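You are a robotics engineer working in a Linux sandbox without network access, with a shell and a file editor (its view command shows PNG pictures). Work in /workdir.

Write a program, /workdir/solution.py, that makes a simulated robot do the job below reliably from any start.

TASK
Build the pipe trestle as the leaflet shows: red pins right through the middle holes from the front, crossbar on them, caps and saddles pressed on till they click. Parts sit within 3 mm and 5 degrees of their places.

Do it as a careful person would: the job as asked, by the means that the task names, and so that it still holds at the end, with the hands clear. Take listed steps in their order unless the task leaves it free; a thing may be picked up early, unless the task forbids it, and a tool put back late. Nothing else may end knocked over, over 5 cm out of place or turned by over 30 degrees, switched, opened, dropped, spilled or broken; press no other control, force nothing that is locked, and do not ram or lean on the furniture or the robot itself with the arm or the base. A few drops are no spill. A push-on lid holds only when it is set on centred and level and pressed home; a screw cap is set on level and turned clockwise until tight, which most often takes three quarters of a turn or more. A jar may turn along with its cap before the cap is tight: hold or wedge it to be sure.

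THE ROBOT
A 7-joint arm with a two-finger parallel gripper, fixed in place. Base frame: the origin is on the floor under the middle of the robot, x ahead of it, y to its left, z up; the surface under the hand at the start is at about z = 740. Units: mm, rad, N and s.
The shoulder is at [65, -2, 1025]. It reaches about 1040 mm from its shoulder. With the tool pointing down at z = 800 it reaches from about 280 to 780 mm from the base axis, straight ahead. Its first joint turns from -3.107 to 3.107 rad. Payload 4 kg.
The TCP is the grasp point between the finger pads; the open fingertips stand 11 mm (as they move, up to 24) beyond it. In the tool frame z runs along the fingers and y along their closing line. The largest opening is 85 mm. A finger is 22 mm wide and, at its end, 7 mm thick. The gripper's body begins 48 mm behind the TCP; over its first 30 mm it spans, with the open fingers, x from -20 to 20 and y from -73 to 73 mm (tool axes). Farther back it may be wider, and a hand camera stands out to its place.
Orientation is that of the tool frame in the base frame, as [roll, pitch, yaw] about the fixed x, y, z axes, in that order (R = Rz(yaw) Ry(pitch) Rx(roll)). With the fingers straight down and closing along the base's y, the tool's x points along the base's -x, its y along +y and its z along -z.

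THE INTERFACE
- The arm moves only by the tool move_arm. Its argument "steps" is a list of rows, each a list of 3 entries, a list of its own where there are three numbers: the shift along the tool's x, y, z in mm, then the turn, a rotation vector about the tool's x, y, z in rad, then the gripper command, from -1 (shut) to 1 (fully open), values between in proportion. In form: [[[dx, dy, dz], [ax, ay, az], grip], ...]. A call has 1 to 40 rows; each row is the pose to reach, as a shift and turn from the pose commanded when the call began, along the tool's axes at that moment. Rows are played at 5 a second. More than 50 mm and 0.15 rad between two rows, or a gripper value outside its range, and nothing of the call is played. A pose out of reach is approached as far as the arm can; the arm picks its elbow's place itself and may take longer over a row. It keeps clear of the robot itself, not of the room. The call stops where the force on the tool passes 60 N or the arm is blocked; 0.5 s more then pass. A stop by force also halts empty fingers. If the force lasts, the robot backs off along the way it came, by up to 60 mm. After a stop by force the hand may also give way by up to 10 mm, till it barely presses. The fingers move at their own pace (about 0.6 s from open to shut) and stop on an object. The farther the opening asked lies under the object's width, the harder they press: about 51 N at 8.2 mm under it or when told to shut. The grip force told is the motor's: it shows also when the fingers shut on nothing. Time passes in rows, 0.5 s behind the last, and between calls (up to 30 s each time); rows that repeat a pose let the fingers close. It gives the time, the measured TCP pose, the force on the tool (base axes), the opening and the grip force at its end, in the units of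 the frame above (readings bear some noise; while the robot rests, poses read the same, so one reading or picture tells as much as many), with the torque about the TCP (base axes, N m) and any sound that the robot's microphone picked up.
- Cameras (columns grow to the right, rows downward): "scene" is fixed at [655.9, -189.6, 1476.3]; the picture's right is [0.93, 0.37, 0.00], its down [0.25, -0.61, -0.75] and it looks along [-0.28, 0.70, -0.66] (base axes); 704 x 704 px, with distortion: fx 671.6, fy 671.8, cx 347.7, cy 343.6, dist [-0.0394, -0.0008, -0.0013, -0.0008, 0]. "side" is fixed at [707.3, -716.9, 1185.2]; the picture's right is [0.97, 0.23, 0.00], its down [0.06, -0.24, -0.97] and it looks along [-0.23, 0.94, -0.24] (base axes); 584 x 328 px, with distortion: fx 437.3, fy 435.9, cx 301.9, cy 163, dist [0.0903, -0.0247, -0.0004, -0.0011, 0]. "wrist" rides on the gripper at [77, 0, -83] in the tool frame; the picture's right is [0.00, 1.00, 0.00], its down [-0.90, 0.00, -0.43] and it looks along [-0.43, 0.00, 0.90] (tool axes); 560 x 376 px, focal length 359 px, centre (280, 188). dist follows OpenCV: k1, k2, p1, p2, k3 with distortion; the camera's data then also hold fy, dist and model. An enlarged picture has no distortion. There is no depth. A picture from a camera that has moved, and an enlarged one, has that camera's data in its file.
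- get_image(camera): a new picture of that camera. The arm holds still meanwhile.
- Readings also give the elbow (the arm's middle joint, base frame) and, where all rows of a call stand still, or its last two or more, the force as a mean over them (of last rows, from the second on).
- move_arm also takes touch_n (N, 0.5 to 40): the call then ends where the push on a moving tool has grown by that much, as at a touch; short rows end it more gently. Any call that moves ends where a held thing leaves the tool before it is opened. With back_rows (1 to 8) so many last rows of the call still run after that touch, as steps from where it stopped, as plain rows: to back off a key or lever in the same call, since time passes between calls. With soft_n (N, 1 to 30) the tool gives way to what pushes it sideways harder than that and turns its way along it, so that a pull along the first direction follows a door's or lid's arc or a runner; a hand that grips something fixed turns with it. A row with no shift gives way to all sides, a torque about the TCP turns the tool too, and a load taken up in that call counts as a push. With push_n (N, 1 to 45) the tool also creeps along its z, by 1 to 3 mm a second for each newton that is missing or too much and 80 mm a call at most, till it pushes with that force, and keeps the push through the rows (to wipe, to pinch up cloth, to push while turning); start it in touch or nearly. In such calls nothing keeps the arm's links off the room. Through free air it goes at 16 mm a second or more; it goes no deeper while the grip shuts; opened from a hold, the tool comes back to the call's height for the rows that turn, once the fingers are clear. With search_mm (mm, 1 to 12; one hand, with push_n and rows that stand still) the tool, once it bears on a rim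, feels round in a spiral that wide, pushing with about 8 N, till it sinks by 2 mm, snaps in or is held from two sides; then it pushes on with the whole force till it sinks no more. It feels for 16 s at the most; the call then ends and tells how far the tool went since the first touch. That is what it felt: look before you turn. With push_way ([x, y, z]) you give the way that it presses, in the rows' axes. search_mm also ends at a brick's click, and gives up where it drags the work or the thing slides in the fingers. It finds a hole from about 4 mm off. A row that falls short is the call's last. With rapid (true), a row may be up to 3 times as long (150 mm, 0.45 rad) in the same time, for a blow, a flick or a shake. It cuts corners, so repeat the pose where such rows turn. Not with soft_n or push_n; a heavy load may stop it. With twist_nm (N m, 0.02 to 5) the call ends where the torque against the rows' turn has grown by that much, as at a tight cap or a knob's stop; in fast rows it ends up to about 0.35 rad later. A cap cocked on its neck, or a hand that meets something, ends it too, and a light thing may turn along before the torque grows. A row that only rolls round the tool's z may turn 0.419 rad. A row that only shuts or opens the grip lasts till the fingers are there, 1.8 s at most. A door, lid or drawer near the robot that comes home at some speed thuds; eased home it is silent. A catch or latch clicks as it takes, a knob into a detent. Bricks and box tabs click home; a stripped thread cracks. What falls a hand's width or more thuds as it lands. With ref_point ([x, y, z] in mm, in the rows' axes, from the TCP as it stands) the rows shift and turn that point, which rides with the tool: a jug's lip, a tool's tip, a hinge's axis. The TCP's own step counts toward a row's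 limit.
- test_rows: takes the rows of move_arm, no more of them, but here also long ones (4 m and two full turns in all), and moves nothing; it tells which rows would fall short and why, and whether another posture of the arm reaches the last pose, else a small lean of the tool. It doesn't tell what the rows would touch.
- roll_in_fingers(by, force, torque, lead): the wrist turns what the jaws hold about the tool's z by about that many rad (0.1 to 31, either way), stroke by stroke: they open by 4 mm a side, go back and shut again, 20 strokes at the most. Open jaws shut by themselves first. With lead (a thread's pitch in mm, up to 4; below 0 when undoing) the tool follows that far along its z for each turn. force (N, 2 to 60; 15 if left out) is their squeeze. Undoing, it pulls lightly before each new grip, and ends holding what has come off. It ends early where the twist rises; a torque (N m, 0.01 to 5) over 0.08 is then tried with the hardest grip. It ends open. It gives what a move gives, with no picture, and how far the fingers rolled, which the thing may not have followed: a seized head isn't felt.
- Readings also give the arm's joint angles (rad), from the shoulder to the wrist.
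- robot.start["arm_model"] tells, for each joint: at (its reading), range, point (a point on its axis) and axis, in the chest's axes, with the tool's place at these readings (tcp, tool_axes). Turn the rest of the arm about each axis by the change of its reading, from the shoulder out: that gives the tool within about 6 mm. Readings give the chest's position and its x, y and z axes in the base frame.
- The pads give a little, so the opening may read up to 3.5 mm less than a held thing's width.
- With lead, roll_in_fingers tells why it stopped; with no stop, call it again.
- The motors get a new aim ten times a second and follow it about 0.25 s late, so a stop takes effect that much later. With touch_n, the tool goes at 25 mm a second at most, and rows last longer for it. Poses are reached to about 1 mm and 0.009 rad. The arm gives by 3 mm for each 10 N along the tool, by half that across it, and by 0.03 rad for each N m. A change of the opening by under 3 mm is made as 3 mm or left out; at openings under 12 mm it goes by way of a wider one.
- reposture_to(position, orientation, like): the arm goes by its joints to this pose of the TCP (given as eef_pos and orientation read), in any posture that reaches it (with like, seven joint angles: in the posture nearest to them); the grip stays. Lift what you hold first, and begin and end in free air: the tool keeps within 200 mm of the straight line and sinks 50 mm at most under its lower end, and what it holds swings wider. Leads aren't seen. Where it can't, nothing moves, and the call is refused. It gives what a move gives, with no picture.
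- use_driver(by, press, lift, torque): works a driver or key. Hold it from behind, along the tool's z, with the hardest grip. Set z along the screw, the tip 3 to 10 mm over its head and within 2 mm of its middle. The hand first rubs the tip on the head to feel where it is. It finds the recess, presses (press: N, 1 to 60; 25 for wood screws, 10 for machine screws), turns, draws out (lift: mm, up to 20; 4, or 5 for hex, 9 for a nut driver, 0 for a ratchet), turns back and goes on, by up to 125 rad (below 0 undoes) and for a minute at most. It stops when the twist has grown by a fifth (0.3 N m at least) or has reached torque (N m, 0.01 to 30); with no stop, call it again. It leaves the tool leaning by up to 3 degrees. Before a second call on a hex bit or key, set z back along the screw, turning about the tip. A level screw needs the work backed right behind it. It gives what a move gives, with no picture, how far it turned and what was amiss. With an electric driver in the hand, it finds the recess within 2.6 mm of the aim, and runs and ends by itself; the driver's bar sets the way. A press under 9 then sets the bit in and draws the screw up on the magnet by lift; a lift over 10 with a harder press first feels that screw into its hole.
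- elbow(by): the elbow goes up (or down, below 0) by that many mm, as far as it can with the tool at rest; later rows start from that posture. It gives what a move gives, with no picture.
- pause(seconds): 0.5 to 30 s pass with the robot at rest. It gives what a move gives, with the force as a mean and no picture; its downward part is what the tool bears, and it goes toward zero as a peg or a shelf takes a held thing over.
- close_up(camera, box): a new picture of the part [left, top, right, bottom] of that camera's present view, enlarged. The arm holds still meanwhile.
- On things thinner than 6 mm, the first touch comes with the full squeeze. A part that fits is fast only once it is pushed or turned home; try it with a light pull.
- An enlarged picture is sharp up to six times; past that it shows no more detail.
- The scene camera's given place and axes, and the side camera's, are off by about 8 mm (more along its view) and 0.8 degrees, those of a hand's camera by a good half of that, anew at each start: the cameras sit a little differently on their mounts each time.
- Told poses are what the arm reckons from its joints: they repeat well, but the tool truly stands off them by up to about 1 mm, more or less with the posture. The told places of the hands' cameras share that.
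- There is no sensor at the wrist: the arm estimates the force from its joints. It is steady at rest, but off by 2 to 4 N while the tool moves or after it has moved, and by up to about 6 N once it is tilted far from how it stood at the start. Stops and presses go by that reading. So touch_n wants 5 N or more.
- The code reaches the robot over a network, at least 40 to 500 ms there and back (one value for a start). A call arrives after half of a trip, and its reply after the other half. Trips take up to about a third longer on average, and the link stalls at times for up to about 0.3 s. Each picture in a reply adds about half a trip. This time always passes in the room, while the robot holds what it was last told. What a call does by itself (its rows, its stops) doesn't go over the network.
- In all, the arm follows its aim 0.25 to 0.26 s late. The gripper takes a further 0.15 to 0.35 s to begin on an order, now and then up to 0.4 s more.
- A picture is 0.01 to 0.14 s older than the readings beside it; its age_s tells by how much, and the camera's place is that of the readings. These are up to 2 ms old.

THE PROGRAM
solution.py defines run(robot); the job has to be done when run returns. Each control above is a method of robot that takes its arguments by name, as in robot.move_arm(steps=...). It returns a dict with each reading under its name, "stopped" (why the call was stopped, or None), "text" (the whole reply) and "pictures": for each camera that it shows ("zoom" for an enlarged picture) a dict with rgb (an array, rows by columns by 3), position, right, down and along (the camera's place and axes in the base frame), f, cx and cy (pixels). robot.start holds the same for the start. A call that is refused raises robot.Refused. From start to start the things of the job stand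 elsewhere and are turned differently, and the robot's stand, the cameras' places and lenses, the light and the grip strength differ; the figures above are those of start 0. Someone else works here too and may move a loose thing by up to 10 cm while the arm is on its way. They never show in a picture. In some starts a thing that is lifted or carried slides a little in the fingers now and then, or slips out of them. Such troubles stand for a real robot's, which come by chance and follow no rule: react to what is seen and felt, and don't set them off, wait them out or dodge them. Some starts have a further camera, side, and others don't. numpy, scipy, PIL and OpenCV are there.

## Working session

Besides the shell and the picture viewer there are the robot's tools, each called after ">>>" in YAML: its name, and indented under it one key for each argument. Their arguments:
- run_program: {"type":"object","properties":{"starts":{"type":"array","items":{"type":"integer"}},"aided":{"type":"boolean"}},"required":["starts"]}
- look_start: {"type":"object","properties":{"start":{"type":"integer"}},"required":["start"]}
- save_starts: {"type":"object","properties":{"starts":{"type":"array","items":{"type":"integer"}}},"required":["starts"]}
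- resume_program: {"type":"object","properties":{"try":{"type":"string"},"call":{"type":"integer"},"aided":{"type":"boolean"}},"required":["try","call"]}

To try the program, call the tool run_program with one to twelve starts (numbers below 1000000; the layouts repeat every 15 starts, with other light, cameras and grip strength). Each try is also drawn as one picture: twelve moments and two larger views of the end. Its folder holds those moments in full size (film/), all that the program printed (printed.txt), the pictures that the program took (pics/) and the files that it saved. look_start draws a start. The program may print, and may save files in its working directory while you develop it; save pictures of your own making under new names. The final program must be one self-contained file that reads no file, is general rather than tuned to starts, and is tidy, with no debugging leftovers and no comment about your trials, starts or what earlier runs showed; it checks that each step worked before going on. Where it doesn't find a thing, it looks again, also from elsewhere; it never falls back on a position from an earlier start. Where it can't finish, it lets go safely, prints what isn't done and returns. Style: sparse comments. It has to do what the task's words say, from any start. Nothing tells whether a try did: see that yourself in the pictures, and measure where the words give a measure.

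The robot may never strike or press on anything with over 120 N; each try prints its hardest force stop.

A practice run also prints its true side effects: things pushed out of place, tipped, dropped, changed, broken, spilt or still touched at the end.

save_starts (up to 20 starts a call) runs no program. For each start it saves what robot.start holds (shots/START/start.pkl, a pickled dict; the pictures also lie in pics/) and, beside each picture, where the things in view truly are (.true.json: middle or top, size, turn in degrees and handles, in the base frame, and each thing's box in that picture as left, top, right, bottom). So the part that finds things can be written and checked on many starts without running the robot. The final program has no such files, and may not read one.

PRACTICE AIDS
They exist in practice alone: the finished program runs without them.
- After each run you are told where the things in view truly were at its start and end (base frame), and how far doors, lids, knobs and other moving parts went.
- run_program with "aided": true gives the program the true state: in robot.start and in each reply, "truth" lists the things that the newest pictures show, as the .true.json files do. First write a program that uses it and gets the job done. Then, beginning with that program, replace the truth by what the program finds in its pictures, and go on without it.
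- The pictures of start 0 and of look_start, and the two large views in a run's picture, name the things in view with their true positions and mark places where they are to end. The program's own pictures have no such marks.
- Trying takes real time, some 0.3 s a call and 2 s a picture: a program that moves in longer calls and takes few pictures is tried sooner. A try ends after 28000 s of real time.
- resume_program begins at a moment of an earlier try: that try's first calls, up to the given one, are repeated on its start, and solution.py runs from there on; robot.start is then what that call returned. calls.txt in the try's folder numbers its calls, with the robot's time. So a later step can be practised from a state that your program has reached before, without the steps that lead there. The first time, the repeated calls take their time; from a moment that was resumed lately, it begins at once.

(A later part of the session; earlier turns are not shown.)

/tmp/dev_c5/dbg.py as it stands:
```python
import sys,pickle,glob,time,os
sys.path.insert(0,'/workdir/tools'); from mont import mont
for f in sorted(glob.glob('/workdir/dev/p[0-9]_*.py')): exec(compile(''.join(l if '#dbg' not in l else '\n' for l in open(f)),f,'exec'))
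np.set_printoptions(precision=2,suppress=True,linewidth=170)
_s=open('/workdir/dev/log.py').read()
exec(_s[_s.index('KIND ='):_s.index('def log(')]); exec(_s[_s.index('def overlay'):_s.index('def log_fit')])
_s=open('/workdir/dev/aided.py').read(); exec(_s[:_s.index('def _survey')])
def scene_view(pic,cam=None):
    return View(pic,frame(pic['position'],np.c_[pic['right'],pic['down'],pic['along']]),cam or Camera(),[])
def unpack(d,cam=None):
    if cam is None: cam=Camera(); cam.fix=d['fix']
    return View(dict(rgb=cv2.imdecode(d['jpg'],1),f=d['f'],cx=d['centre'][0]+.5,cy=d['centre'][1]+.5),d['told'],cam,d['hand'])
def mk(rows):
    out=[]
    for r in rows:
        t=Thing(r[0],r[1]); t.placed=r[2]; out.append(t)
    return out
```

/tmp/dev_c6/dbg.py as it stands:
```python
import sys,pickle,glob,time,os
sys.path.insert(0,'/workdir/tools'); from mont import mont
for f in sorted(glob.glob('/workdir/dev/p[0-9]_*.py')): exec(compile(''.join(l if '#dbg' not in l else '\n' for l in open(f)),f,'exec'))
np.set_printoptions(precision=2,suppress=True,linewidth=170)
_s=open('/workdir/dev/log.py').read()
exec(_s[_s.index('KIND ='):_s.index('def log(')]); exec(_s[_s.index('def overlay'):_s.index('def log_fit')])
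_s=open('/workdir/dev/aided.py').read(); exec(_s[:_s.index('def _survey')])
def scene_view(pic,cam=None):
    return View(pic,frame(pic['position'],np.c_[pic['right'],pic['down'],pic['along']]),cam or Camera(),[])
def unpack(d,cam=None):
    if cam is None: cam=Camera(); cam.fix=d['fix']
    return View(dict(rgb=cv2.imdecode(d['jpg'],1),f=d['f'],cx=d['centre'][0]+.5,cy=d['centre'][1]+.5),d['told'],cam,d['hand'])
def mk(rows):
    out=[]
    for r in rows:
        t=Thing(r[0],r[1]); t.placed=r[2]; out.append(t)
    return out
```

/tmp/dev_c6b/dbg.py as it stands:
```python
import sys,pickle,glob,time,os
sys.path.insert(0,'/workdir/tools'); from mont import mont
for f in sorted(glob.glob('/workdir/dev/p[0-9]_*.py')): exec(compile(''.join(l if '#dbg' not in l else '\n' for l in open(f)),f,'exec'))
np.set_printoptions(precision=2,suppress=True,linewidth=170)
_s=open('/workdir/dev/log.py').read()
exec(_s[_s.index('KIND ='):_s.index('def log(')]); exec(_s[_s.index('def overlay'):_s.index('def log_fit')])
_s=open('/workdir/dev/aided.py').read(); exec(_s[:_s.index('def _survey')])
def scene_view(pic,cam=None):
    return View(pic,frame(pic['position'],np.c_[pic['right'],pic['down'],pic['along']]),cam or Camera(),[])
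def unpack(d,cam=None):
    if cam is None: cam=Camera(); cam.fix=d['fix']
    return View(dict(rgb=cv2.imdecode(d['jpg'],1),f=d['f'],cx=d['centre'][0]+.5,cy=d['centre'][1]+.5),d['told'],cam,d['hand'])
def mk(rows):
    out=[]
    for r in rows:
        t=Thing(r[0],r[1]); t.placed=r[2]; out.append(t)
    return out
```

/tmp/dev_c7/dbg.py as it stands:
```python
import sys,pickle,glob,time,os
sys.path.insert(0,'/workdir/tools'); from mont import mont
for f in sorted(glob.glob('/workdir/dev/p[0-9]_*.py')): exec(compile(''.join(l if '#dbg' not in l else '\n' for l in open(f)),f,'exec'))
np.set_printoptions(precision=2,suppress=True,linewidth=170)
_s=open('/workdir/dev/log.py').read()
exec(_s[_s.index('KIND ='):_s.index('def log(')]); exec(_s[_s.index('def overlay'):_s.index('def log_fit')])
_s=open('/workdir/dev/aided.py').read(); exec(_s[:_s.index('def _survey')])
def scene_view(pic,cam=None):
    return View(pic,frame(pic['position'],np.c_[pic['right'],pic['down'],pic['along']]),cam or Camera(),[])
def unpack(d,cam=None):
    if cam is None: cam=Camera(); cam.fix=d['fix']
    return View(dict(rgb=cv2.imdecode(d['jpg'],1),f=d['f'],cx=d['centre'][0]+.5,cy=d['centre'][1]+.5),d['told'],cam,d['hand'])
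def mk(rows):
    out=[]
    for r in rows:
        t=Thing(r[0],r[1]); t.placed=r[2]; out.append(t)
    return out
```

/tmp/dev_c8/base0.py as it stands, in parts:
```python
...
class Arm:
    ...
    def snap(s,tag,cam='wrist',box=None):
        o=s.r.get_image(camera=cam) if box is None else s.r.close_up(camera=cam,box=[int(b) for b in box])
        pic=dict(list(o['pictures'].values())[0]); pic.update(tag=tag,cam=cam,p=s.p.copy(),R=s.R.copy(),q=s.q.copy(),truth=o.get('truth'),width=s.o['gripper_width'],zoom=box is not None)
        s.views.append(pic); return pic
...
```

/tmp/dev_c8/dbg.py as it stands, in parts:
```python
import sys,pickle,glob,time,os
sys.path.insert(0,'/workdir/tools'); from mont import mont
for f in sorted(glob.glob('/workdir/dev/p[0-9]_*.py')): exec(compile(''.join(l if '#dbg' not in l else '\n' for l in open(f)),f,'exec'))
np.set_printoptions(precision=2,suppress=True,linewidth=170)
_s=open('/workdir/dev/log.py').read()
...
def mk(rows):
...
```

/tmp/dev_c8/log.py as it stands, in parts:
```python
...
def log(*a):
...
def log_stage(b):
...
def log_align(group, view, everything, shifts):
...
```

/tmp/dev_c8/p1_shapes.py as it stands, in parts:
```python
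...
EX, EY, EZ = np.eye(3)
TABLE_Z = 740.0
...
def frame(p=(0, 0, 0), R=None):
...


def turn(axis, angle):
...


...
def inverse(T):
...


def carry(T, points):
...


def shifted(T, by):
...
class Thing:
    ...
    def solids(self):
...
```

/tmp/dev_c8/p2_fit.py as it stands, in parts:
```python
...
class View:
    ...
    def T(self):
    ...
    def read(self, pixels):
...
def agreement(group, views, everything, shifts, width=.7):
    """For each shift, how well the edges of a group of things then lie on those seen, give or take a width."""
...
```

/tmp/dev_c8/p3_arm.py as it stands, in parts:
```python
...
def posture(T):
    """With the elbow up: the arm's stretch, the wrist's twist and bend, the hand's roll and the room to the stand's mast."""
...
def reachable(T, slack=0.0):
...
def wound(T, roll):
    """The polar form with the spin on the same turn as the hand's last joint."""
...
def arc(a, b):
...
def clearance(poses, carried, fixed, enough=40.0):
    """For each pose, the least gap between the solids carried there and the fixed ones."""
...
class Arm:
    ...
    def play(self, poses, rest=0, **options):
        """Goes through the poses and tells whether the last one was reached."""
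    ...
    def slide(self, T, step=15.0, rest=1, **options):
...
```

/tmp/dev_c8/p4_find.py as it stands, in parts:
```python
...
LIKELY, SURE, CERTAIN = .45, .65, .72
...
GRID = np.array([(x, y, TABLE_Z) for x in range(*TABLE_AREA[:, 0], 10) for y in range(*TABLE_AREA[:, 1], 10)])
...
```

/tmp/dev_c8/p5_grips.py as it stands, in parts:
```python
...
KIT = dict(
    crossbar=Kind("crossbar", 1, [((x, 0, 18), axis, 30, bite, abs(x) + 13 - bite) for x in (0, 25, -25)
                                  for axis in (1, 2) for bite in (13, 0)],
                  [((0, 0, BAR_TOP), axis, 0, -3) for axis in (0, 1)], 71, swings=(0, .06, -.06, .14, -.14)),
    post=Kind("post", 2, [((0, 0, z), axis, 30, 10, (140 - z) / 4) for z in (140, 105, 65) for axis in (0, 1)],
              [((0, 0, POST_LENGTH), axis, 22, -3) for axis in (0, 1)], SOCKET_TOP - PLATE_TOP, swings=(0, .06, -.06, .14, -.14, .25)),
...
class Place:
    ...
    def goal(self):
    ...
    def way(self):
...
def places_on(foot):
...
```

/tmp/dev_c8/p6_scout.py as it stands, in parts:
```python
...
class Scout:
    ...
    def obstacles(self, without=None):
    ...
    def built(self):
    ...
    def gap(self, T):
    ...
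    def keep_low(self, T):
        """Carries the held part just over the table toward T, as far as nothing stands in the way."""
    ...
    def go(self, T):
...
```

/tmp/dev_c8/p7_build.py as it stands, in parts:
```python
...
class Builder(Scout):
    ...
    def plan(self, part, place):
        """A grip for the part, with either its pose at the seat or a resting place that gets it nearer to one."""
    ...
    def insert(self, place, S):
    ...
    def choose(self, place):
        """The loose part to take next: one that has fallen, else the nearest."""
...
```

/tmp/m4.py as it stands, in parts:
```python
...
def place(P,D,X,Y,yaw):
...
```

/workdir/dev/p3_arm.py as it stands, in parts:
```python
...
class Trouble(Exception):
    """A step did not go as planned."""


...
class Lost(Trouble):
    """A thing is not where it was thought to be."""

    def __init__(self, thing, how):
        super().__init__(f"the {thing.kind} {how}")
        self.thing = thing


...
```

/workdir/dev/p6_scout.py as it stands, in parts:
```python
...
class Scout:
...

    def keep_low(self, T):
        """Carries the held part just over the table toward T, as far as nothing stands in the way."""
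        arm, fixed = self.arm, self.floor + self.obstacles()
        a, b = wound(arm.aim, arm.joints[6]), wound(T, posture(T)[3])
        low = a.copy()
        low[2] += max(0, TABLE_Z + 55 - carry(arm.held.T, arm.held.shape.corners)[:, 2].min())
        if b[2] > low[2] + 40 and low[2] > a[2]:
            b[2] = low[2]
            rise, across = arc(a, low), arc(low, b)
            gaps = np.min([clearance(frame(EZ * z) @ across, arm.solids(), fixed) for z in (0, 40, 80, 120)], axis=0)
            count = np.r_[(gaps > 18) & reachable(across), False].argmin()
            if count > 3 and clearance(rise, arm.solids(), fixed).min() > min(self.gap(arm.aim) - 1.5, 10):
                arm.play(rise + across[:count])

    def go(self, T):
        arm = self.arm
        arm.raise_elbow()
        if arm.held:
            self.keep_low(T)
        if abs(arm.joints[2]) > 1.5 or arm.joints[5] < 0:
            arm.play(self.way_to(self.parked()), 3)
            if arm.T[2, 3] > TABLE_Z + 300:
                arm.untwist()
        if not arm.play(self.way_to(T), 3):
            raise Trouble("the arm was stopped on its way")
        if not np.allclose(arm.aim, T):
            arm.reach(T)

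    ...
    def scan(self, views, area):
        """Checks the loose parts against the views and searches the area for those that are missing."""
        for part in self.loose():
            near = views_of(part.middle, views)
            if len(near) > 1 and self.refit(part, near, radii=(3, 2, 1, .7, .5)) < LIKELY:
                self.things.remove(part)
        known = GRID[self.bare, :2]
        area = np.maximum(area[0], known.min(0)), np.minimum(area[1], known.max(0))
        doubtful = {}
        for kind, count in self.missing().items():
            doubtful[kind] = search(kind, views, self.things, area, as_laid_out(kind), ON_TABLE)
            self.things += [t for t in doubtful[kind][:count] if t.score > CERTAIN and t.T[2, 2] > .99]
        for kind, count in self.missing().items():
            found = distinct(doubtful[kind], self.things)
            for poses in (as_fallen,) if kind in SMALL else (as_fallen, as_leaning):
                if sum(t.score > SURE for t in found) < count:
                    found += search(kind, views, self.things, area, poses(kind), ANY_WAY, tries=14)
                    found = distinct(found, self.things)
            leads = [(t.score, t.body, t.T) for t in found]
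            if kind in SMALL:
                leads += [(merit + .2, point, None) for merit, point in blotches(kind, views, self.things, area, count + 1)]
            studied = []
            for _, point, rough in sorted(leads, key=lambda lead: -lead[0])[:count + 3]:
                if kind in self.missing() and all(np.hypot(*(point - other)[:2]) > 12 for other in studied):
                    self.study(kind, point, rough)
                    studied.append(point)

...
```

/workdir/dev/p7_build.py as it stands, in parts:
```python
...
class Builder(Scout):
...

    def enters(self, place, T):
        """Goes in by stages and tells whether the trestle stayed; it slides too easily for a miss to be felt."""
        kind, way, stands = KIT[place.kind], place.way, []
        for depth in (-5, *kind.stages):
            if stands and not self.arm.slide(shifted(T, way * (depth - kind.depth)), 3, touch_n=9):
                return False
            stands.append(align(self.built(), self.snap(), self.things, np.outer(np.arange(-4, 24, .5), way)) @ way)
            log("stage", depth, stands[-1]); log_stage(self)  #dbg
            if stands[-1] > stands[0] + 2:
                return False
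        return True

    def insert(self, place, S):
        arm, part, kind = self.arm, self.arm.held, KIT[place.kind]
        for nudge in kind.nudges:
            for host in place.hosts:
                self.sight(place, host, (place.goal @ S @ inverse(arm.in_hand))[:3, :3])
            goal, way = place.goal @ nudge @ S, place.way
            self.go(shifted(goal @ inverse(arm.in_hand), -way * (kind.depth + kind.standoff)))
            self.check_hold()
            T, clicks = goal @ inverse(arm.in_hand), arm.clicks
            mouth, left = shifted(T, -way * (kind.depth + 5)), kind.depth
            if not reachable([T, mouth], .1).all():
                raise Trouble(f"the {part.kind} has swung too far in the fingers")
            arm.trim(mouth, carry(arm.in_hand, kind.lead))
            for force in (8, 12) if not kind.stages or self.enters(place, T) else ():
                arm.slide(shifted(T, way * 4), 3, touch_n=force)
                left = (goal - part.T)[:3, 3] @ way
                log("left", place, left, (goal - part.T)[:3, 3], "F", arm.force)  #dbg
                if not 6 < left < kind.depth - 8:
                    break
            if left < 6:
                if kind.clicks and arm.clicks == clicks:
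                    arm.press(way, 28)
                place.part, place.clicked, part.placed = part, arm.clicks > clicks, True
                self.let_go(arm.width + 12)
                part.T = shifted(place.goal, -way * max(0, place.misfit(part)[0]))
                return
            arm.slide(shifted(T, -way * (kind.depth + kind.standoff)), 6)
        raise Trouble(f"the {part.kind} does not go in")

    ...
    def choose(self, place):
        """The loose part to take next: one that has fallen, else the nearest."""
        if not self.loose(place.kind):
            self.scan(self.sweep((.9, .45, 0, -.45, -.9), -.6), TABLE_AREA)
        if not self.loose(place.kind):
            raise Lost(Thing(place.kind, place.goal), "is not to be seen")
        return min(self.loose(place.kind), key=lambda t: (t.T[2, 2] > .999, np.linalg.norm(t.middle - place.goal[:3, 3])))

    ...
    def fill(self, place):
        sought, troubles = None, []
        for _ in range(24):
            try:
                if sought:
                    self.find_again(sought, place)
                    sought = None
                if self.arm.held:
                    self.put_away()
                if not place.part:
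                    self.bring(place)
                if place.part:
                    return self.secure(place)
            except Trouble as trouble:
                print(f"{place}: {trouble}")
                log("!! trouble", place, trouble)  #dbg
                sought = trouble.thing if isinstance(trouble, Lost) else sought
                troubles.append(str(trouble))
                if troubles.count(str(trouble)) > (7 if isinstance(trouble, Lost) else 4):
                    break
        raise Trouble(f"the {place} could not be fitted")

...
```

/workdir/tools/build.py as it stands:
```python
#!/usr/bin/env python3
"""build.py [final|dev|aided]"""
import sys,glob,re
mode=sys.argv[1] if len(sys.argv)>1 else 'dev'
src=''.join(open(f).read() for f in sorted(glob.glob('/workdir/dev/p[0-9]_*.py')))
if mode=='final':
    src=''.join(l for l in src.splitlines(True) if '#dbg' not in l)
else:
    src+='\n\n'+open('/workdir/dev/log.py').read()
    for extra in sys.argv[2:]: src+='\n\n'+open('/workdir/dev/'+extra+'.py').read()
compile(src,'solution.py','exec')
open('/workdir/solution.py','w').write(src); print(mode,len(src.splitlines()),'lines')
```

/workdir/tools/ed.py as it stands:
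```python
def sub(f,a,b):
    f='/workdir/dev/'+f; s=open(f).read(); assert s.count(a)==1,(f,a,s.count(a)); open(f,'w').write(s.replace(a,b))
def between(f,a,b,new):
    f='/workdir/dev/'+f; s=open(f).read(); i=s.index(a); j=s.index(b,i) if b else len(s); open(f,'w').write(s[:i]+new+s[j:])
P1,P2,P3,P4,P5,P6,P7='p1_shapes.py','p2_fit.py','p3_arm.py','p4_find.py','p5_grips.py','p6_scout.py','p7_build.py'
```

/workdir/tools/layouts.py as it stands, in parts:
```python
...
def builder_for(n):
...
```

```bash
cd /workdir && cat > /tmp/e7.py <<'E'
exec(open('/workdir/tools/ed.py').read())
between(P7,'    def enters(self','    def insert(self','''    def given_way(self, place):
        """How far the trestle has been pushed back at the place, turning about its far end."""
        view, pivot = self.snap(), self.foot.T @ frame((-1.5 * place.x, 0, 0))
        pushes, merits = np.arange(-3, 20), []
        log_align(self.built(), view, self.things, pushes)  #dbg
        for push in pushes:
            moved = [Thing(t.kind, pivot @ turn(EZ, push / (2.5 * place.x)) @ inverse(pivot) @ t.T) for t in self.built()]
            merits.append(agreement(moved, [view], [*moved, self.arm.held], np.outer((-.25, .25), place.way)).max())
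        return pushes[np.argmax(merits - .1 * np.tanh(np.abs(pushes) / 6))] if max(merits) > .33 else np.inf

    def enters(self, place, T):
        """Goes in by stages and tells whether the trestle stayed; it slides too easily for a miss to be felt."""
        kind, before = KIT[place.kind], min(self.given_way(place), 1)
        for depth in kind.stages:
            if not self.arm.slide(shifted(T, place.way * (depth - kind.depth)), 3, touch_n=9):
                return False
            pushed = self.given_way(place)
            log("stage", depth, pushed - before); log_stage(self)  #dbg
            if pushed > before + 2:
                return False
        return True

''')
sub(P6,'''if t.score > CERTAIN and t.T[2, 2] > .99]''','''if t.score > CERTAIN and t.evidence > 20 and t.T[2, 2] > .99]''')
sub(P3,'''    """A step did not go as planned."""
''','''    """A step did not go as planned; patience is how often the same may happen before it is given up."""
    patience = 4
''')
sub(P3,'''    """A thing is not where it was thought to be."""

    def __init__(self, thing, how):
        super().__init__(f"the {thing.kind} {how}")
        self.thing = thing
''','''    """A thing is not where it was thought to be."""

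    def __init__(self, thing, how, patience=7):
        super().__init__(f"the {thing.kind} {how}")
        self.thing, self.patience = thing, patience
''')
sub(P7,'''"is not to be seen")''','''"is not to be seen", 2)''')
sub(P7,'''> (7 if isinstance(trouble, Lost) else 4):''','''> trouble.patience:''')
between(P6,'    def keep_low(self','    def go(self','''    def keep_low(self, T):
        """Carries the held part just over the table, as near to T as it gets with nothing in the way."""
        arm, fixed, table = self.arm, self.floor + self.obstacles(), cv2.convexHull(np.float32(GRID[self.bare, :2]))
        a, b = wound(arm.aim, arm.joints[6]), wound(T, posture(T)[3])
        low = a.copy()
        low[2] += max(0, TABLE_Z + 55 - carry(arm.held.T, arm.held.shape.corners)[:, 2].min())
        rise, ways = arc(a, low), []
        if not a[2] < low[2] < b[2] - 40 or clearance(rise, arm.solids(), fixed).min() < min(self.gap(arm.aim) - 1.5, 10):
            return
        for wide in (0, 70, -70, 140, -140):
            across = arc(low, np.r_[b[0], b[1] + wide, low[2], b[3:]])
            gaps = np.min([clearance(frame(EZ * z) @ across, arm.solids(), fixed) for z in (0, 40, 80, 120)], axis=0)
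            inland = np.array([cv2.pointPolygonTest(table, P[:2, 3].tolist(), True) for P in across])
            count = np.r_[(gaps > 18) & reachable(across) & (inland >= min(inland[0], 90)), False].argmin()
            ways += [across[:k + 1] for k in range(2, count)]
        if ways:
            arm.play(rise + min(ways, key=lambda way: np.hypot(*(way[-1] - T)[:2, 3]) + 3 * len(way)))

''')
E
python3 /tmp/e7.py && python3 tools/build.py dev && grep -hE "thing (cap|pin|saddle|post|crossbar)" runs/0{19,22,23}_start*/log.txt | grep -E "^\[(3[0-9]|4[0-9]|5[0-9])\]" | awk '{print $3,$NF}' | sort -k2 -n | head -12; cat tools/layouts.py | head -40
```

```text
dev 1912 lines
pin 29
pin 30
pin 32
pin 43
pin 48
cap 49
cap 50
pin 50
pin 51
pin 52
pin 54
pin 55
# exec after dbg.py: builder_for(n) gives an offline Builder with the true layout
import json,types
def layout(n):
    seen=[]
    for f in glob.glob('/workdir/shots/%d/pics/*.true.json'%n): seen+=json.load(open(f))['things']
    things=[]
    for t in seen:
        if t['name'] in KIND:
            th=true_thing(t)
            if not any(o.kind==th.kind and np.linalg.norm(o.middle-th.middle)<15 for o in things): things.append(th)
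    return things
def builder_for(n):
    start=pickle.load(open('/workdir/shots/%d/start.pkl'%n,'rb'))
    b=Builder(types.SimpleNamespace(start=start,Refused=KeyError))
    b.things=layout(n); b.foot=[t for t in b.things if t.kind=='foot'][0]
    sv=scene_view(start['pictures']['scene'])
    sv.camera.table=table_colour([sv],b.foot); b.bare=bare_table([sv]); b.walls=walls(b.bare)
    b.things+=search('leaflet',[sv],[b.foot],TABLE_AREA,as_laid_out('leaflet'),ON_TABLE,5.0,1)
    for part in b.loose('pin'): b.floor.append((flat(*part.middle[:2], TABLE_Z, yaw_of(part.T)), span(90, 120, (0, PIN_REST))))
    return b
def builder_from(f):
    import re
    n=int(re.search(r'start(\d+)',f)[1])%15
    start=pickle.load(open('/workdir/shots/%d/start.pkl'%n,'rb'))
    b=Builder(types.SimpleNamespace(start=start,Refused=KeyError)); d=pickle.load(open(f,'rb'))
    b.things=mk(d['things']); b.foot=b.things[0]; b.walls,b.floor,b.bare=d['walls'],d['floor'],d['bare']; b.camera.fix=d['fix']; b.camera.table=d.get('table',np.full(3,100.))
    P=places_on(b.foot)
    for pl in P:
        for t in b.things:
            if t.placed and t.kind==pl.kind and all(x.part for x in pl.bases) and np.linalg.norm(t.T[:3,3]-pl.goal[:3,3])<15: pl.part=t
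    return b,P,[unpack(v,b.camera) for v in d['views']]
```

```bash
cd /workdir && cat > /tmp/t23.py <<'E'
exec(open('/workdir/dev/dbg.py').read()); exec(open('/workdir/tools/layouts.py').read())
for n in range(15):
    b=builder_for(n); out=[]
    for pl in places_on(b.foot):
        part=b.choose(pl); plan=b.plan(part,pl); grip,G,S,rest=plan
        if rest is None:
            a=b.arm; a.aim=a.T=shifted(part.T@G,30*EZ); a.held=part; a.in_hand=inverse(G); a.width=grip.width; part.T=a.T@a.in_hand
            a.joints=[0]*6+[posture(a.aim)[3]]
            T=pl.goal@S@G; T[2,3]=max(T[2,3]+80,940) if pl.kind!='post' else 925
            got=[]; a.play=lambda poses,*x: got.extend(poses)
            t0=time.time(); b.keep_low(T)
            out.append('%s %.0f>%s'%(pl.kind[:3],np.hypot(*(a.aim-T)[:2,3]),'%.0f'%np.hypot(*(got[-1]-T)[:2,3]) if got else '-'))
            a.held=None
        pl.part=part; part.placed=True; part.T=pl.goal
    print(n,' | '.join(out),'%.2f'%(time.time()-t0))
E
python3 /tmp/t23.py
```

```text
0 pos 234>- | pos 412>- | pin 255>132 | pin 218>141 | cro 230>136 | cap 125>- | cap 238>128 | sad 276>160 0.03
1 pos 169>- | pos 157>- | pin 254>64 | pin 451>258 | cro 278>192 | cap 178>107 | cap 444>309 | sad 203>- 1.41
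2 pos 248>- | pos 103>- | pin 231>107 | pin 470>295 | cro 298>86 | cap 225>113 | cap 502>305 | sad 200>173 2.17
3 pos 131>- | pos 142>- | pin 429>306 | pin 287>93 | cro 285>132 | cap 378>115 | cap 285>101 | sad 324>108 | sad 344>103 0.05
4 pos 306>- | pos 146>- | pin 201>93 | pin 416>328 | cro 228>175 | cap 152>109 | cap 422>135 | sad 221>132 1.69
5 pos 299>- | pos 488>- | pin 372>141 | pin 268>131 | cro 284>142 | cap 232>113 | cap 166>110 | sad 203>108 1.67
6 pos 143>- | pos 225>- | pin 283>150 | pin 495>323 | cro 127>70 | cap 217>111 | cap 508>130 | sad 169>- 1.71
7 pos 178>- | pos 135>- | pin 255>105 | pin 499>219 | cro 231>74 | cap 246>116 | cap 538>168 | sad 262>106 | sad 457>128 0.05
8 pos 265>- | pos 408>- | pin 224>94 | pin 270>106 | cro 244>82 | cap 275>- | cap 121>- | sad 282>- | sad 275>175 0.03
9 pos 305>- | pos 505>- | pin 222>76 | pin 230>91 | cro 290>95 | cap 296>- | cap 203>99 | sad 331>239 | sad 338>189 0.03
10 pos 133>- | pos 402>- | pin 337>273 | pin 208>104 | cro 161>119 | cap 374>277 | cap 273>96 | sad 236>- | sad 352>- 0.03
11 pos 390>- | pos 447>- | pin 130>84 | pin 301>108 | cro 197>95 | cap 160>- | cap 354>141 | sad 223>135 | sad 290>113 0.04
12 pos 340>- | pos 494>- | pin 83>62 | pin 271>89 | cro 284>88 | cap 185>- | cap 303>138 | sad 224>- | sad 235>139 0.03
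13 pos 295>- | pos 260>- | pin 154>84 | pin 409>280 | cro 302>- | cap 104>123 | cap 341>110 | sad 188>140 | sad 364>118 0.05
14 pos 123>- | pos 174>- | pin 251>87 | pin 478>251 | cro 249>136 | cap 156>134 | cap 464>109 | sad 250>110 | sad 441>221 0.03
```

>>> run_program:
  starts: [127,128,129,130,131,132,133,134,135,136,137,138]

```text
start 127: the program ran to its end; ended at 1109 s after 486 calls; force stops 0; side effects: none; picture: runs/024_start127/film.png
truly, at the start (base frame, mm): trestle foot middle [548.0, 97.0, 767.0], turned 67.0 degrees; sleeved crossbar middle [400.0, 275.0, 758.0], turned -86.0 degrees; trestle post middle [363.0, 107.0, 825.0], turned -19.0 degrees; locking pin middle [402.0, -196.0, 755.0], turned -90.0 degrees; trestle post middle [504.0, 296.0, 825.0], turned 148.0 degrees; locking pin middle [402.0, -256.0, 755.0], turned -90.0 degrees; post cap middle [489.0, -240.0, 750.0], turned -118.0 degrees; pipe saddle middle [594.0, -191.0, 755.0], turned -77.0 degrees; post cap middle [471.0, -336.0, 750.0], turned -98.0 degrees; pipe saddle middle [633.0, -321.0, 755.0], turned -97.0 degrees; pin rest middle [399.0, -226.0, 748.0], turned -90.0 degrees; nut carton middle [460.0, -495.0, 749.0], turned -3.0 degrees; washer carton middle [570.0, -495.0, 749.0], turned -3.0 degrees; leaflet middle [800.0, -62.0, 873.0], turned -94.0 degrees
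truly, at the end (base frame, mm): trestle foot middle [545.0, 97.0, 767.0], turned 65.0 degrees; sleeved crossbar middle [545.0, 98.0, 869.0], turned -115.0 degrees; trestle post middle [503.0, 7.0, 837.0], turned -25.0 degrees; locking pin middle [597.0, 184.0, 846.0], turned 65.0 degrees; trestle post middle [586.0, 189.0, 837.0], turned -25.0 degrees; locking pin middle [514.0, 2.0, 846.0], turned 66.0 degrees; post cap middle [503.0, 7.0, 921.0], turned -115.0 degrees; pipe saddle middle [529.0, 65.0, 883.0], turned 65.0 degrees; post cap middle [586.0, 189.0, 921.0], turned -114.0 degrees; pipe saddle middle [559.0, 131.0, 883.0], turned -115.0 degrees
truly, parts that move: brown sample box lid flap turns from 90 (shut) to 0 (open) degrees: 0 at the start, 0 to 0 on the way, 0 at the end; brown sample box left lid wing turns from 90 (shut) to 0 (open) degrees: 0 at the start, 0 to 0 on the way, 0 at the end; brown sample box lid turns from 90 (shut) to 0 (open) degrees: 0 at the start, 0 to 0 on the way, 0 at the end; brown sample box right lid wing turns from 90 (shut) to 0 (open) degrees: 0 at the start, 0 to 0 on the way, 0 at the end
right post: the post slipped out of the fingers
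left pin: the pin does not go in
left pin: the pin slipped out of the fingers
right saddle: the saddle slipped out of the fingers
The trestle is built.

start 128: the program ran to its end; ended at 525 s after 285 calls; force stops 0; side effects: none; picture: runs/024_start128/film.png
truly, at the start (base frame, mm): trestle foot middle [443.0, 298.0, 767.0], turned 6.0 degrees; sleeved crossbar middle [228.0, 413.0, 758.0], turned -150.0 degrees; trestle post middle [357.0, 552.0, 825.0], turned 101.0 degrees; locking pin middle [474.0, 68.0, 755.0], turned -48.0 degrees; trestle post middle [186.0, 507.0, 825.0], turned -174.0 degrees; locking pin middle [515.0, 23.0, 755.0], turned -48.0 degrees; post cap middle [583.0, 152.0, 750.0], turned 86.0 degrees; pipe saddle middle [688.0, 267.0, 755.0], turned -46.0 degrees; post cap middle [639.0, 236.0, 750.0], turned -19.0 degrees; pipe saddle middle [746.0, 238.0, 755.0], turned -30.0 degrees
truly, at the end (base frame, mm): trestle foot middle [443.0, 298.0, 767.0], turned 6.0 degrees; sleeved crossbar middle [443.0, 298.0, 869.0], turned -174.0 degrees; trestle post middle [343.0, 288.0, 837.0], turned 6.0 degrees; locking pin middle [344.0, 276.0, 846.0], turned 6.0 degrees; trestle post middle [542.0, 309.0, 837.0], turned 96.0 degrees; locking pin middle [543.0, 297.0, 846.0], turned 6.0 degrees; post cap middle [343.0, 288.0, 921.0], turned 96.0 degrees; pipe saddle middle [408.0, 295.0, 883.0], turned 6.0 degrees; post cap middle [542.0, 309.0, 921.0], turned 96.0 degrees; pipe saddle middle [479.0, 303.0, 883.0], turned 6.0 degrees; pin rest middle [492.0, 43.0, 748.0], turned -48.0 degrees
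truly, parts that move: brown sample box lid flap turns from 90 (shut) to 0 (open) degrees: 0 at the start, 0 to 0 on the way, 0 at the end; brown sample box left lid wing turns from 90 (shut) to 0 (open) degrees: 0 at the start, 0 to 0 on the way, 0 at the end; brown sample box right lid wing turns from 90 (shut) to 0 (open) degrees: 0 at the start, 0 to 0 on the way, 0 at the end
right cap: the cap could not be gripped
The trestle is built.

start 129: the program ran to its end; ended at 520 s after 268 calls; force stops 0; side effects: none; picture: runs/024_start129/film.png
truly, at the start (base frame, mm): trestle foot middle [393.0, 294.0, 767.0], turned 14.0 degrees; sleeved crossbar middle [175.0, 486.0, 758.0], turned 10.0 degrees; trestle post middle [67.0, 594.0, 825.0], turned 74.0 degrees; locking pin middle [509.0, 115.0, 755.0], turned -54.0 degrees; trestle post middle [568.0, 408.0, 825.0], turned 155.0 degrees; locking pin middle [545.0, 67.0, 755.0], turned -54.0 degrees; post cap middle [592.0, 257.0, 750.0], turned -46.0 degrees; pipe saddle middle [687.0, 323.0, 755.0], turned -56.0 degrees; post cap middle [671.0, 227.0, 750.0], turned -10.0 degrees; pipe saddle middle [764.0, 271.0, 755.0], turned -32.0 degrees; pin rest middle [524.0, 89.0, 748.0], turned -54.0 degrees; nut carton middle [746.0, -25.0, 749.0], turned 42.0 degrees; washer carton middle [824.0, 53.0, 749.0], turned 42.0 degrees; brown sample box lid flap middle [841.0, -77.0, 741.0], turned to 0.0 degrees (shut 90.0, open 0.0)
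truly, at the end (base frame, mm): trestle foot middle [393.0, 294.0, 767.0], turned 14.0 degrees; sleeved crossbar middle [393.0, 294.0, 869.0], turned 14.0 degrees; trestle post middle [490.0, 318.0, 837.0], turned 14.0 degrees; locking pin middle [299.0, 260.0, 846.0], turned 13.0 degrees; trestle post middle [296.0, 271.0, 837.0], turned 104.0 degrees; locking pin middle [493.0, 307.0, 846.0], turned 13.0 degrees; post cap middle [296.0, 271.0, 921.0], turned 14.0 degrees; pipe saddle middle [358.0, 286.0, 883.0], turned -166.0 degrees; post cap middle [490.0, 318.0, 921.0], turned -76.0 degrees; pipe saddle middle [428.0, 303.0, 883.0], turned 13.0 degrees; pin rest middle [524.0, 89.0, 748.0], turned -54.0 degrees
truly, parts that move: brown sample box lid flap turns from 90 (shut) to 0 (open) degrees: 0 at the start, 0 to 0 on the way, 0 at the end; brown sample box left lid wing turns from 90 (shut) to 0 (open) degrees: 0 at the start, 0 to 0 on the way, 0 at the end
The trestle is built.

start 130: the program ran to its end; ended at 585 s after 280 calls; force stops 0; side effects: none; picture: runs/024_start130/film.png
truly, at the start (base frame, mm): trestle foot middle [512.0, -19.0, 767.0], turned -90.0 degrees; sleeved crossbar middle [359.0, -70.0, 758.0], turned 118.0 degrees; trestle post middle [568.0, 202.0, 825.0], turned -13.0 degrees; locking pin middle [415.0, -251.0, 755.0], turned -102.0 degrees; trestle post middle [612.0, 270.0, 825.0], turned 151.0 degrees; locking pin middle [403.0, -309.0, 755.0], turned -102.0 degrees; post cap middle [513.0, -293.0, 750.0], turned 118.0 degrees; pipe saddle middle [543.0, -217.0, 755.0], turned -66.0 degrees; post cap middle [459.0, -387.0, 750.0], turned -104.0 degrees; pipe saddle middle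 [700.0, -355.0, 755.0], turned 34.0 degrees; pin rest middle [406.0, -279.0, 748.0], turned -102.0 degrees; nut carton middle [460.0, -545.0, 749.0], turned -3.0 degrees; washer carton middle [570.0, -545.0, 749.0], turned -3.0 degrees; leaflet middle [751.0, -63.0, 873.0], turned -97.0 degrees
truly, at the end (base frame, mm): trestle foot middle [513.0, -19.0, 767.0], turned -90.0 degrees; sleeved crossbar middle [513.0, -19.0, 869.0], turned 90.0 degrees; trestle post middle [513.0, 81.0, 837.0], turned -90.0 degrees; locking pin middle [502.0, 82.0, 846.0], turned -91.0 degrees; trestle post middle [512.0, -119.0, 837.0], turned 90.0 degrees; locking pin middle [500.0, -119.0, 846.0], turned -91.0 degrees; post cap middle [513.0, 81.0, 921.0], turned 179.0 degrees; pipe saddle middle [513.0, 17.0, 883.0], turned 90.0 degrees; post cap middle [512.0, -119.0, 921.0], turned 0.0 degrees; pipe saddle middle [513.0, -55.0, 883.0], turned 90.0 degrees; leaflet middle [751.0, -63.0, 873.0], turned -97.0 degrees; pin rest middle [406.0, -279.0, 748.0], turned -102.0 degrees
truly, parts that move: brown sample box lid flap turns from 90 (shut) to 0 (open) degrees: 0 at the start, 0 to 0 on the way, 0 at the end; brown sample box left lid wing turns from 90 (shut) to 0 (open) degrees: 0 at the start, 0 to 0 on the way, 0 at the end; brown sample box lid turns from 90 (shut) to 0 (open) degrees: 0 at the start, 0 to 0 on the way, 0 at the end; brown sample box right lid wing turns from 90 (shut) to 0 (open) degrees: 0 at the start, 0 to 0 on the way, 0 at the end
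left saddle: the saddle could not be gripped
The trestle is built.

start 131: the program ran to its end; ended at 782 s after 375 calls; force stops 0; side effects: none; picture: runs/024_start131/film.png
truly, at the start (base frame, mm): trestle foot middle [487.0, 280.0, 767.0], turned 49.0 degrees; sleeved crossbar middle [298.0, 337.0, 758.0], turned -114.0 degrees; trestle post middle [326.0, 583.0, 825.0], turned -135.0 degrees; locking pin middle [501.0, 81.0, 755.0], turned -22.0 degrees; trestle post middle [213.0, 646.0, 825.0], turned -114.0 degrees; locking pin middle [557.0, 58.0, 755.0], turned -22.0 degrees; post cap middle [579.0, 230.0, 750.0], turned 26.0 degrees; pipe saddle middle [685.0, 230.0, 755.0], turned 36.0 degrees; post cap middle [630.0, 10.0, 750.0], turned -71.0 degrees; pipe saddle middle [764.0, 164.0, 755.0], turned -33.0 degrees; leaflet middle [650.0, 508.0, 873.0], turned -45.0 degrees; pin rest middle [528.0, 66.0, 748.0], turned -22.0 degrees
truly, at the end (base frame, mm): trestle foot middle [487.0, 280.0, 767.0], turned 49.0 degrees; sleeved crossbar middle [487.0, 281.0, 869.0], turned -131.0 degrees; trestle post middle [421.0, 205.0, 837.0], turned -131.0 degrees; locking pin middle [431.0, 198.0, 846.0], turned 49.0 degrees; trestle post middle [552.0, 356.0, 837.0], turned 49.0 degrees; locking pin middle [562.0, 348.0, 846.0], turned 49.0 degrees; post cap middle [421.0, 205.0, 921.0], turned 49.0 degrees; pipe saddle middle [463.0, 254.0, 883.0], turned 49.0 degrees; post cap middle [552.0, 356.0, 921.0], turned -41.0 degrees; pipe saddle middle [510.0, 308.0, 883.0], turned 49.0 degrees; pin rest middle [528.0, 66.0, 748.0], turned -22.0 degrees
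truly, parts that move: brown sample box lid flap turns from 90 (shut) to 0 (open) degrees: 0 at the start, 0 to 0 on the way, 0 at the end; brown sample box left lid wing turns from 90 (shut) to 0 (open) degrees: 0 at the start, 0 to 0 on the way, 0 at the end; brown sample box lid turns from 90 (shut) to 0 (open) degrees: 0 at the start, 0 to 0 on the way, 0 at the end; brown sample box right lid wing turns from 90 (shut) to 0 (open) degrees: 0 at the start, 0 to 0 on the way, 0 at the end
right post: the post slipped out of the fingers
right post: the post slipped out of the fingers
The trestle is built.

start 132: the program ran to its end; ended at 436 s after 255 calls; force stops 0; side effects: none; picture: runs/024_start132/film.png
truly, at the start (base frame, mm): trestle foot middle [471.0, 344.0, 767.0], turned 46.0 degrees; sleeved crossbar middle [241.0, 511.0, 758.0], turned -149.0 degrees; trestle post middle [167.0, 743.0, 825.0], turned 169.0 degrees; locking pin middle [496.0, 189.0, 755.0], turned -52.0 degrees; trestle post middle [381.0, 611.0, 825.0], turned -133.0 degrees; locking pin middle [533.0, 142.0, 755.0], turned -52.0 degrees; post cap middle [586.0, 256.0, 750.0], turned -167.0 degrees; pipe saddle middle [667.0, 352.0, 755.0], turned -78.0 degrees; post cap middle [607.0, 120.0, 750.0], turned -50.0 degrees; pipe saddle middle [719.0, 293.0, 755.0], turned -30.0 degrees
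truly, at the end (base frame, mm): trestle foot middle [471.0, 345.0, 767.0], turned 46.0 degrees; sleeved crossbar middle [471.0, 345.0, 869.0], turned -134.0 degrees; trestle post middle [541.0, 416.0, 837.0], turned 136.0 degrees; locking pin middle [410.0, 265.0, 846.0], turned 45.0 degrees; trestle post middle [401.0, 273.0, 837.0], turned -134.0 degrees; locking pin middle [550.0, 408.0, 846.0], turned 45.0 degrees; post cap middle [401.0, 273.0, 921.0], turned -134.0 degrees; pipe saddle middle [446.0, 319.0, 883.0], turned -134.0 degrees; post cap middle [541.0, 416.0, 921.0], turned 46.0 degrees; pipe saddle middle [496.0, 371.0, 883.0], turned 45.0 degrees; pin rest middle [512.0, 163.0, 748.0], turned -52.0 degrees
truly, parts that move: brown sample box lid flap turns from 90 (shut) to 0 (open) degrees: 0 at the start, 0 to 0 on the way, 0 at the end
The trestle is built.

start 133: the program ran to its end; ended at 510 s after 277 calls; force stops 0; side effects: none; picture: runs/024_start133/film.png
truly, at the start (base frame, mm): trestle foot middle [364.0, 304.0, 767.0], turned 131.0 degrees; sleeved crossbar middle [140.0, 507.0, 758.0], turned -52.0 degrees; trestle post middle [303.0, 495.0, 825.0], turned -112.0 degrees; locking pin middle [532.0, 128.0, 755.0], turned -46.0 degrees; trestle post middle [314.0, 639.0, 825.0], turned 123.0 degrees; locking pin middle [573.0, 84.0, 755.0], turned -46.0 degrees; post cap middle [488.0, 314.0, 750.0], turned -68.0 degrees; pipe saddle middle [574.0, 304.0, 755.0], turned -44.0 degrees; post cap middle [597.0, 215.0, 750.0], turned -66.0 degrees; pipe saddle middle [684.0, 211.0, 755.0], turned -9.0 degrees; leaflet middle [615.0, 530.0, 873.0], turned -41.0 degrees
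truly, at the end (base frame, mm): trestle foot middle [364.0, 304.0, 767.0], turned 131.0 degrees; sleeved crossbar middle [363.0, 304.0, 869.0], turned -49.0 degrees; trestle post middle [429.0, 229.0, 837.0], turned -139.0 degrees; locking pin middle [438.0, 237.0, 846.0], turned 131.0 degrees; trestle post middle [297.0, 379.0, 837.0], turned 131.0 degrees; locking pin middle [306.0, 387.0, 846.0], turned 131.0 degrees; post cap middle [429.0, 229.0, 921.0], turned -49.0 degrees; pipe saddle middle [387.0, 277.0, 883.0], turned -49.0 degrees; post cap middle [297.0, 379.0, 921.0], turned -49.0 degrees; pipe saddle middle [339.0, 331.0, 883.0], turned 131.0 degrees; leaflet middle [615.0, 530.0, 873.0], turned -41.0 degrees
truly, parts that move: brown sample box lid flap turns from 90 (shut) to 0 (open) degrees: 0 at the start, 0 to 0 on the way, 0 at the end; brown sample box left lid wing turns from 90 (shut) to 0 (open) degrees: 0 at the start, 0 to 0 on the way, 0 at the end; brown sample box lid turns from 90 (shut) to 0 (open) degrees: 0 at the start, 0 to 0 on the way, 0 at the end; brown sample box right lid wing turns from 90 (shut) to 0 (open) degrees: 0 at the start, 0 to 0 on the way, 0 at the end
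The trestle is built.

start 134: the program ran to its end; ended at 638 s after 296 calls; force stops 0; side effects: none; picture: runs/024_start134/film.png
truly, at the start (base frame, mm): trestle foot middle [482.0, -4.0, 767.0], turned 84.0 degrees; sleeved crossbar middle [352.0, 208.0, 758.0], turned -104.0 degrees; trestle post middle [584.0, -154.0, 825.0], turned 88.0 degrees; locking pin middle [363.0, -282.0, 755.0], turned -84.0 degrees; trestle post middle [602.0, -40.0, 825.0], turned -133.0 degrees; locking pin middle [368.0, -342.0, 755.0], turned -84.0 degrees; post cap middle [518.0, -252.0, 750.0], turned -102.0 degrees; pipe saddle middle [589.0, -265.0, 755.0], turned -116.0 degrees; post cap middle [500.0, -368.0, 750.0], turned -92.0 degrees; pipe saddle middle [676.0, -367.0, 755.0], turned -157.0 degrees; pin rest middle [362.0, -313.0, 748.0], turned -85.0 degrees; nut carton middle [460.0, -545.0, 749.0], turned -3.0 degrees; brown sample box lid flap middle [490.0, -649.0, 741.0], turned to 0.0 degrees (shut 90.0, open 0.0); brown sample box left lid wing middle [380.0, -737.0, 741.0], turned to 0.0 degrees (shut 90.0, open 0.0); washer carton middle [570.0, -545.0, 749.0], turned -3.0 degrees
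truly, at the end (base frame, mm): trestle foot middle [482.0, -4.0, 767.0], turned 84.0 degrees; sleeved crossbar middle [482.0, -4.0, 869.0], turned -96.0 degrees; trestle post middle [471.0, -104.0, 837.0], turned 84.0 degrees; locking pin middle [483.0, -105.0, 846.0], turned 84.0 degrees; trestle post middle [492.0, 95.0, 837.0], turned -96.0 degrees; locking pin middle [504.0, 94.0, 846.0], turned 83.0 degrees; post cap middle [471.0, -104.0, 921.0], turned -96.0 degrees; pipe saddle middle [477.0, -40.0, 883.0], turned 84.0 degrees; post cap middle [492.0, 95.0, 921.0], turned -96.0 degrees; pipe saddle middle [485.0, 32.0, 883.0], turned -96.0 degrees; leaflet middle [793.0, -29.0, 873.0], turned -107.0 degrees
truly, parts that move: brown sample box lid flap turns from 90 (shut) to 0 (open) degrees: 0 at the start, 0 to 0 on the way, 0 at the end; brown sample box left lid wing turns from 90 (shut) to 0 (open) degrees: 0 at the start, 0 to 0 on the way, 0 at the end; brown sample box right lid wing turns from 90 (shut) to 0 (open) degrees: 0 at the start, 0 to 0 on the way, 0 at the end; brown sample box lid turns from 90 (shut) to 0 (open) degrees: 0 at the start, 0 to 0 on the way, 0 at the end
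crossbar: the crossbar could not be gripped
The trestle is built.

start 135: the program ran to its end; ended at 510 s after 283 calls; force stops 0; side effects: none; picture: runs/024_start135/film.png
truly, at the start (base frame, mm): trestle foot middle [503.0, 413.0, 767.0], turned -131.0 degrees; sleeved crossbar middle [372.0, 602.0, 758.0], turned -73.0 degrees; trestle post middle [349.0, 409.0, 825.0], turned -137.0 degrees; locking pin middle [552.0, 274.0, 755.0], turned -59.0 degrees; trestle post middle [191.0, 669.0, 825.0], turned -108.0 degrees; locking pin middle [582.0, 223.0, 755.0], turned -59.0 degrees; post cap middle [592.0, 366.0, 750.0], turned -29.0 degrees; pipe saddle middle [667.0, 394.0, 755.0], turned -46.0 degrees; post cap middle [674.0, 313.0, 750.0], turned 116.0 degrees; pipe saddle middle [756.0, 399.0, 755.0], turned -146.0 degrees
truly, at the end (base frame, mm): trestle foot middle [505.0, 412.0, 767.0], turned -130.0 degrees; sleeved crossbar middle [505.0, 412.0, 869.0], turned -130.0 degrees; trestle post middle [569.0, 488.0, 837.0], turned -130.0 degrees; locking pin middle [560.0, 496.0, 846.0], turned -131.0 degrees; trestle post middle [440.0, 335.0, 837.0], turned -130.0 degrees; locking pin middle [431.0, 344.0, 846.0], turned -132.0 degrees; post cap middle [569.0, 488.0, 921.0], turned -40.0 degrees; pipe saddle middle [482.0, 384.0, 883.0], turned -130.0 degrees; post cap middle [440.0, 335.0, 921.0], turned 140.0 degrees; pipe saddle middle [529.0, 439.0, 883.0], turned -130.0 degrees; pin rest middle [564.0, 247.0, 748.0], turned -59.0 degrees
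truly, parts that move: brown sample box lid flap turns from 90 (shut) to 0 (open) degrees: 0 at the start, 0 to 0 on the way, 0 at the end; brown sample box left lid wing turns from 90 (shut) to 0 (open) degrees: 0 at the start, 0 to 0 on the way, 0 at the end; brown sample box lid turns from 90 (shut) to 0 (open) degrees: 0 at the start, 0 to 0 on the way, 0 at the end; brown sample box right lid wing turns from 90 (shut) to 0 (open) degrees: 0 at the start, 0 to 0 on the way, 0 at the end
The trestle is built.

start 136: the program ran to its end; ended at 923 s after 432 calls; force stops 0; side effects: none; picture: runs/024_start136/film.png
truly, at the start (base frame, mm): trestle foot middle [368.0, 491.0, 767.0], turned 138.0 degrees; sleeved crossbar middle [106.0, 583.0, 758.0], turned -40.0 degrees; trestle post middle [275.0, 399.0, 825.0], turned -101.0 degrees; locking pin middle [427.0, 222.0, 755.0], turned -65.0 degrees; trestle post middle [269.0, 714.0, 825.0], turned -109.0 degrees; locking pin middle [453.0, 167.0, 755.0], turned -65.0 degrees; post cap middle [549.0, 282.0, 750.0], turned -109.0 degrees; pipe saddle middle [592.0, 421.0, 755.0], turned -64.0 degrees; post cap middle [577.0, 216.0, 750.0], turned -47.0 degrees; pipe saddle middle [685.0, 434.0, 755.0], turned -74.0 degrees; pin rest middle [437.0, 193.0, 748.0], turned -65.0 degrees
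truly, at the end (base frame, mm): trestle foot middle [368.0, 491.0, 767.0], turned 138.0 degrees; sleeved crossbar middle [367.0, 491.0, 869.0], turned -42.0 degrees; trestle post middle [442.0, 424.0, 837.0], turned -132.0 degrees; locking pin middle [450.0, 432.0, 846.0], turned 138.0 degrees; trestle post middle [293.0, 558.0, 837.0], turned -132.0 degrees; locking pin middle [301.0, 566.0, 846.0], turned 140.0 degrees; post cap middle [442.0, 424.0, 921.0], turned -132.0 degrees; pipe saddle middle [394.0, 467.0, 883.0], turned -42.0 degrees; post cap middle [293.0, 558.0, 921.0], turned -42.0 degrees; pipe saddle middle [340.0, 515.0, 883.0], turned 138.0 degrees; pin rest middle [437.0, 193.0, 748.0], turned -65.0 degrees
truly, parts that move: brown sample box lid flap turns from 90 (shut) to 0 (open) degrees: 0 at the start, 0 to 0 on the way, 0 at the end; brown sample box left lid wing turns from 90 (shut) to 0 (open) degrees: 0 at the start, 0 to 0 on the way, 0 at the end; brown sample box lid turns from 90 (shut) to 0 (open) degrees: 0 at the start, 0 to 0 on the way, 0 at the end
right post: the post slipped out of the fingers
right pin: the pin slipped out of the fingers
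right pin: the pin slipped out of the fingers
The trestle is built.

start 137: the program ran to its end; ended at 661 s after 340 calls; force stops 0; side effects: none; picture: runs/024_start137/film.png
truly, at the start (base frame, mm): trestle foot middle [509.0, 475.0, 767.0], turned 133.0 degrees; sleeved crossbar middle [214.0, 430.0, 758.0], turned -53.0 degrees; trestle post middle [345.0, 511.0, 825.0], turned -67.0 degrees; locking pin middle [565.0, 180.0, 755.0], turned 161.0 degrees; trestle post middle [388.0, 241.0, 825.0], turned 133.0 degrees; locking pin middle [624.0, 152.0, 755.0], turned -47.0 degrees; post cap middle [692.0, 208.0, 750.0], turned -52.0 degrees; pipe saddle middle [712.0, 345.0, 755.0], turned -33.0 degrees; post cap middle [711.0, 123.0, 750.0], turned -10.0 degrees; pipe saddle middle [784.0, 283.0, 755.0], turned -64.0 degrees
truly, at the end (base frame, mm): trestle foot middle [507.0, 474.0, 767.0], turned 133.0 degrees; sleeved crossbar middle [507.0, 474.0, 869.0], turned -47.0 degrees; trestle post middle [439.0, 547.0, 837.0], turned -47.0 degrees; locking pin middle [585.0, 409.0, 846.0], turned 134.0 degrees; trestle post middle [576.0, 401.0, 837.0], turned 133.0 degrees; locking pin middle [448.0, 555.0, 846.0], turned 133.0 degrees; post cap middle [576.0, 401.0, 921.0], turned -47.0 degrees; pipe saddle middle [532.0, 448.0, 883.0], turned 133.0 degrees; post cap middle [439.0, 547.0, 921.0], turned 43.0 degrees; pipe saddle middle [482.0, 500.0, 883.0], turned -47.0 degrees
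truly, parts that move: brown sample box lid flap turns from 90 (shut) to 0 (open) degrees: 0 at the start, 0 to 0 on the way, 0 at the end; brown sample box lid turns from 90 (shut) to 0 (open) degrees: 0 at the start, 0 to 0 on the way, 0 at the end; brown sample box left lid wing turns from 90 (shut) to 0 (open) degrees: 0 at the start, 0 to 0 on the way, 0 at the end; brown sample box right lid wing turns from 90 (shut) to 0 (open) degrees: 0 at the start, 0 to 0 on the way, 0 at the end
right pin: the pin is not where it was
The trestle is built.

start 138: the program ran to its end; ended at 656 s after 305 calls; force stops 0; side effects: none; picture: runs/024_start138/film.png
truly, at the start (base frame, mm): trestle foot middle [552.0, 112.0, 767.0], turned -114.0 degrees; sleeved crossbar middle [375.0, 335.0, 758.0], turned -80.0 degrees; trestle post middle [374.0, -17.0, 825.0], turned -109.0 degrees; locking pin middle [404.0, -174.0, 755.0], turned -100.0 degrees; trestle post middle [575.0, 333.0, 825.0], turned 66.0 degrees; locking pin middle [393.0, -233.0, 755.0], turned -100.0 degrees; post cap middle [548.0, -172.0, 750.0], turned -78.0 degrees; pipe saddle middle [649.0, -168.0, 755.0], turned 179.0 degrees; post cap middle [605.0, -249.0, 750.0], turned -72.0 degrees; pipe saddle middle [689.0, -230.0, 755.0], turned -86.0 degrees; leaflet middle [814.0, 35.0, 873.0], turned -81.0 degrees; pin rest middle [395.0, -203.0, 748.0], turned -100.0 degrees
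truly, at the end (base frame, mm): trestle foot middle [552.0, 112.0, 767.0], turned -114.0 degrees; sleeved crossbar middle [552.0, 112.0, 869.0], turned -114.0 degrees; trestle post middle [511.0, 21.0, 837.0], turned -114.0 degrees; locking pin middle [583.0, 208.0, 846.0], turned -114.0 degrees; trestle post middle [593.0, 203.0, 837.0], turned -24.0 degrees; locking pin middle [501.0, 26.0, 846.0], turned -114.0 degrees; post cap middle [593.0, 203.0, 921.0], turned -114.0 degrees; pipe saddle middle [568.0, 145.0, 883.0], turned -114.0 degrees; post cap middle [511.0, 21.0, 921.0], turned -114.0 degrees; pipe saddle middle [538.0, 79.0, 883.0], turned 66.0 degrees; leaflet middle [814.0, 35.0, 873.0], turned -81.0 degrees
truly, parts that move: brown sample box lid flap turns from 90 (shut) to 0 (open) degrees: 0 at the start, 0 to 0 on the way, 0 at the end
left cap: the cap could not be gripped
The trestle is built.
```

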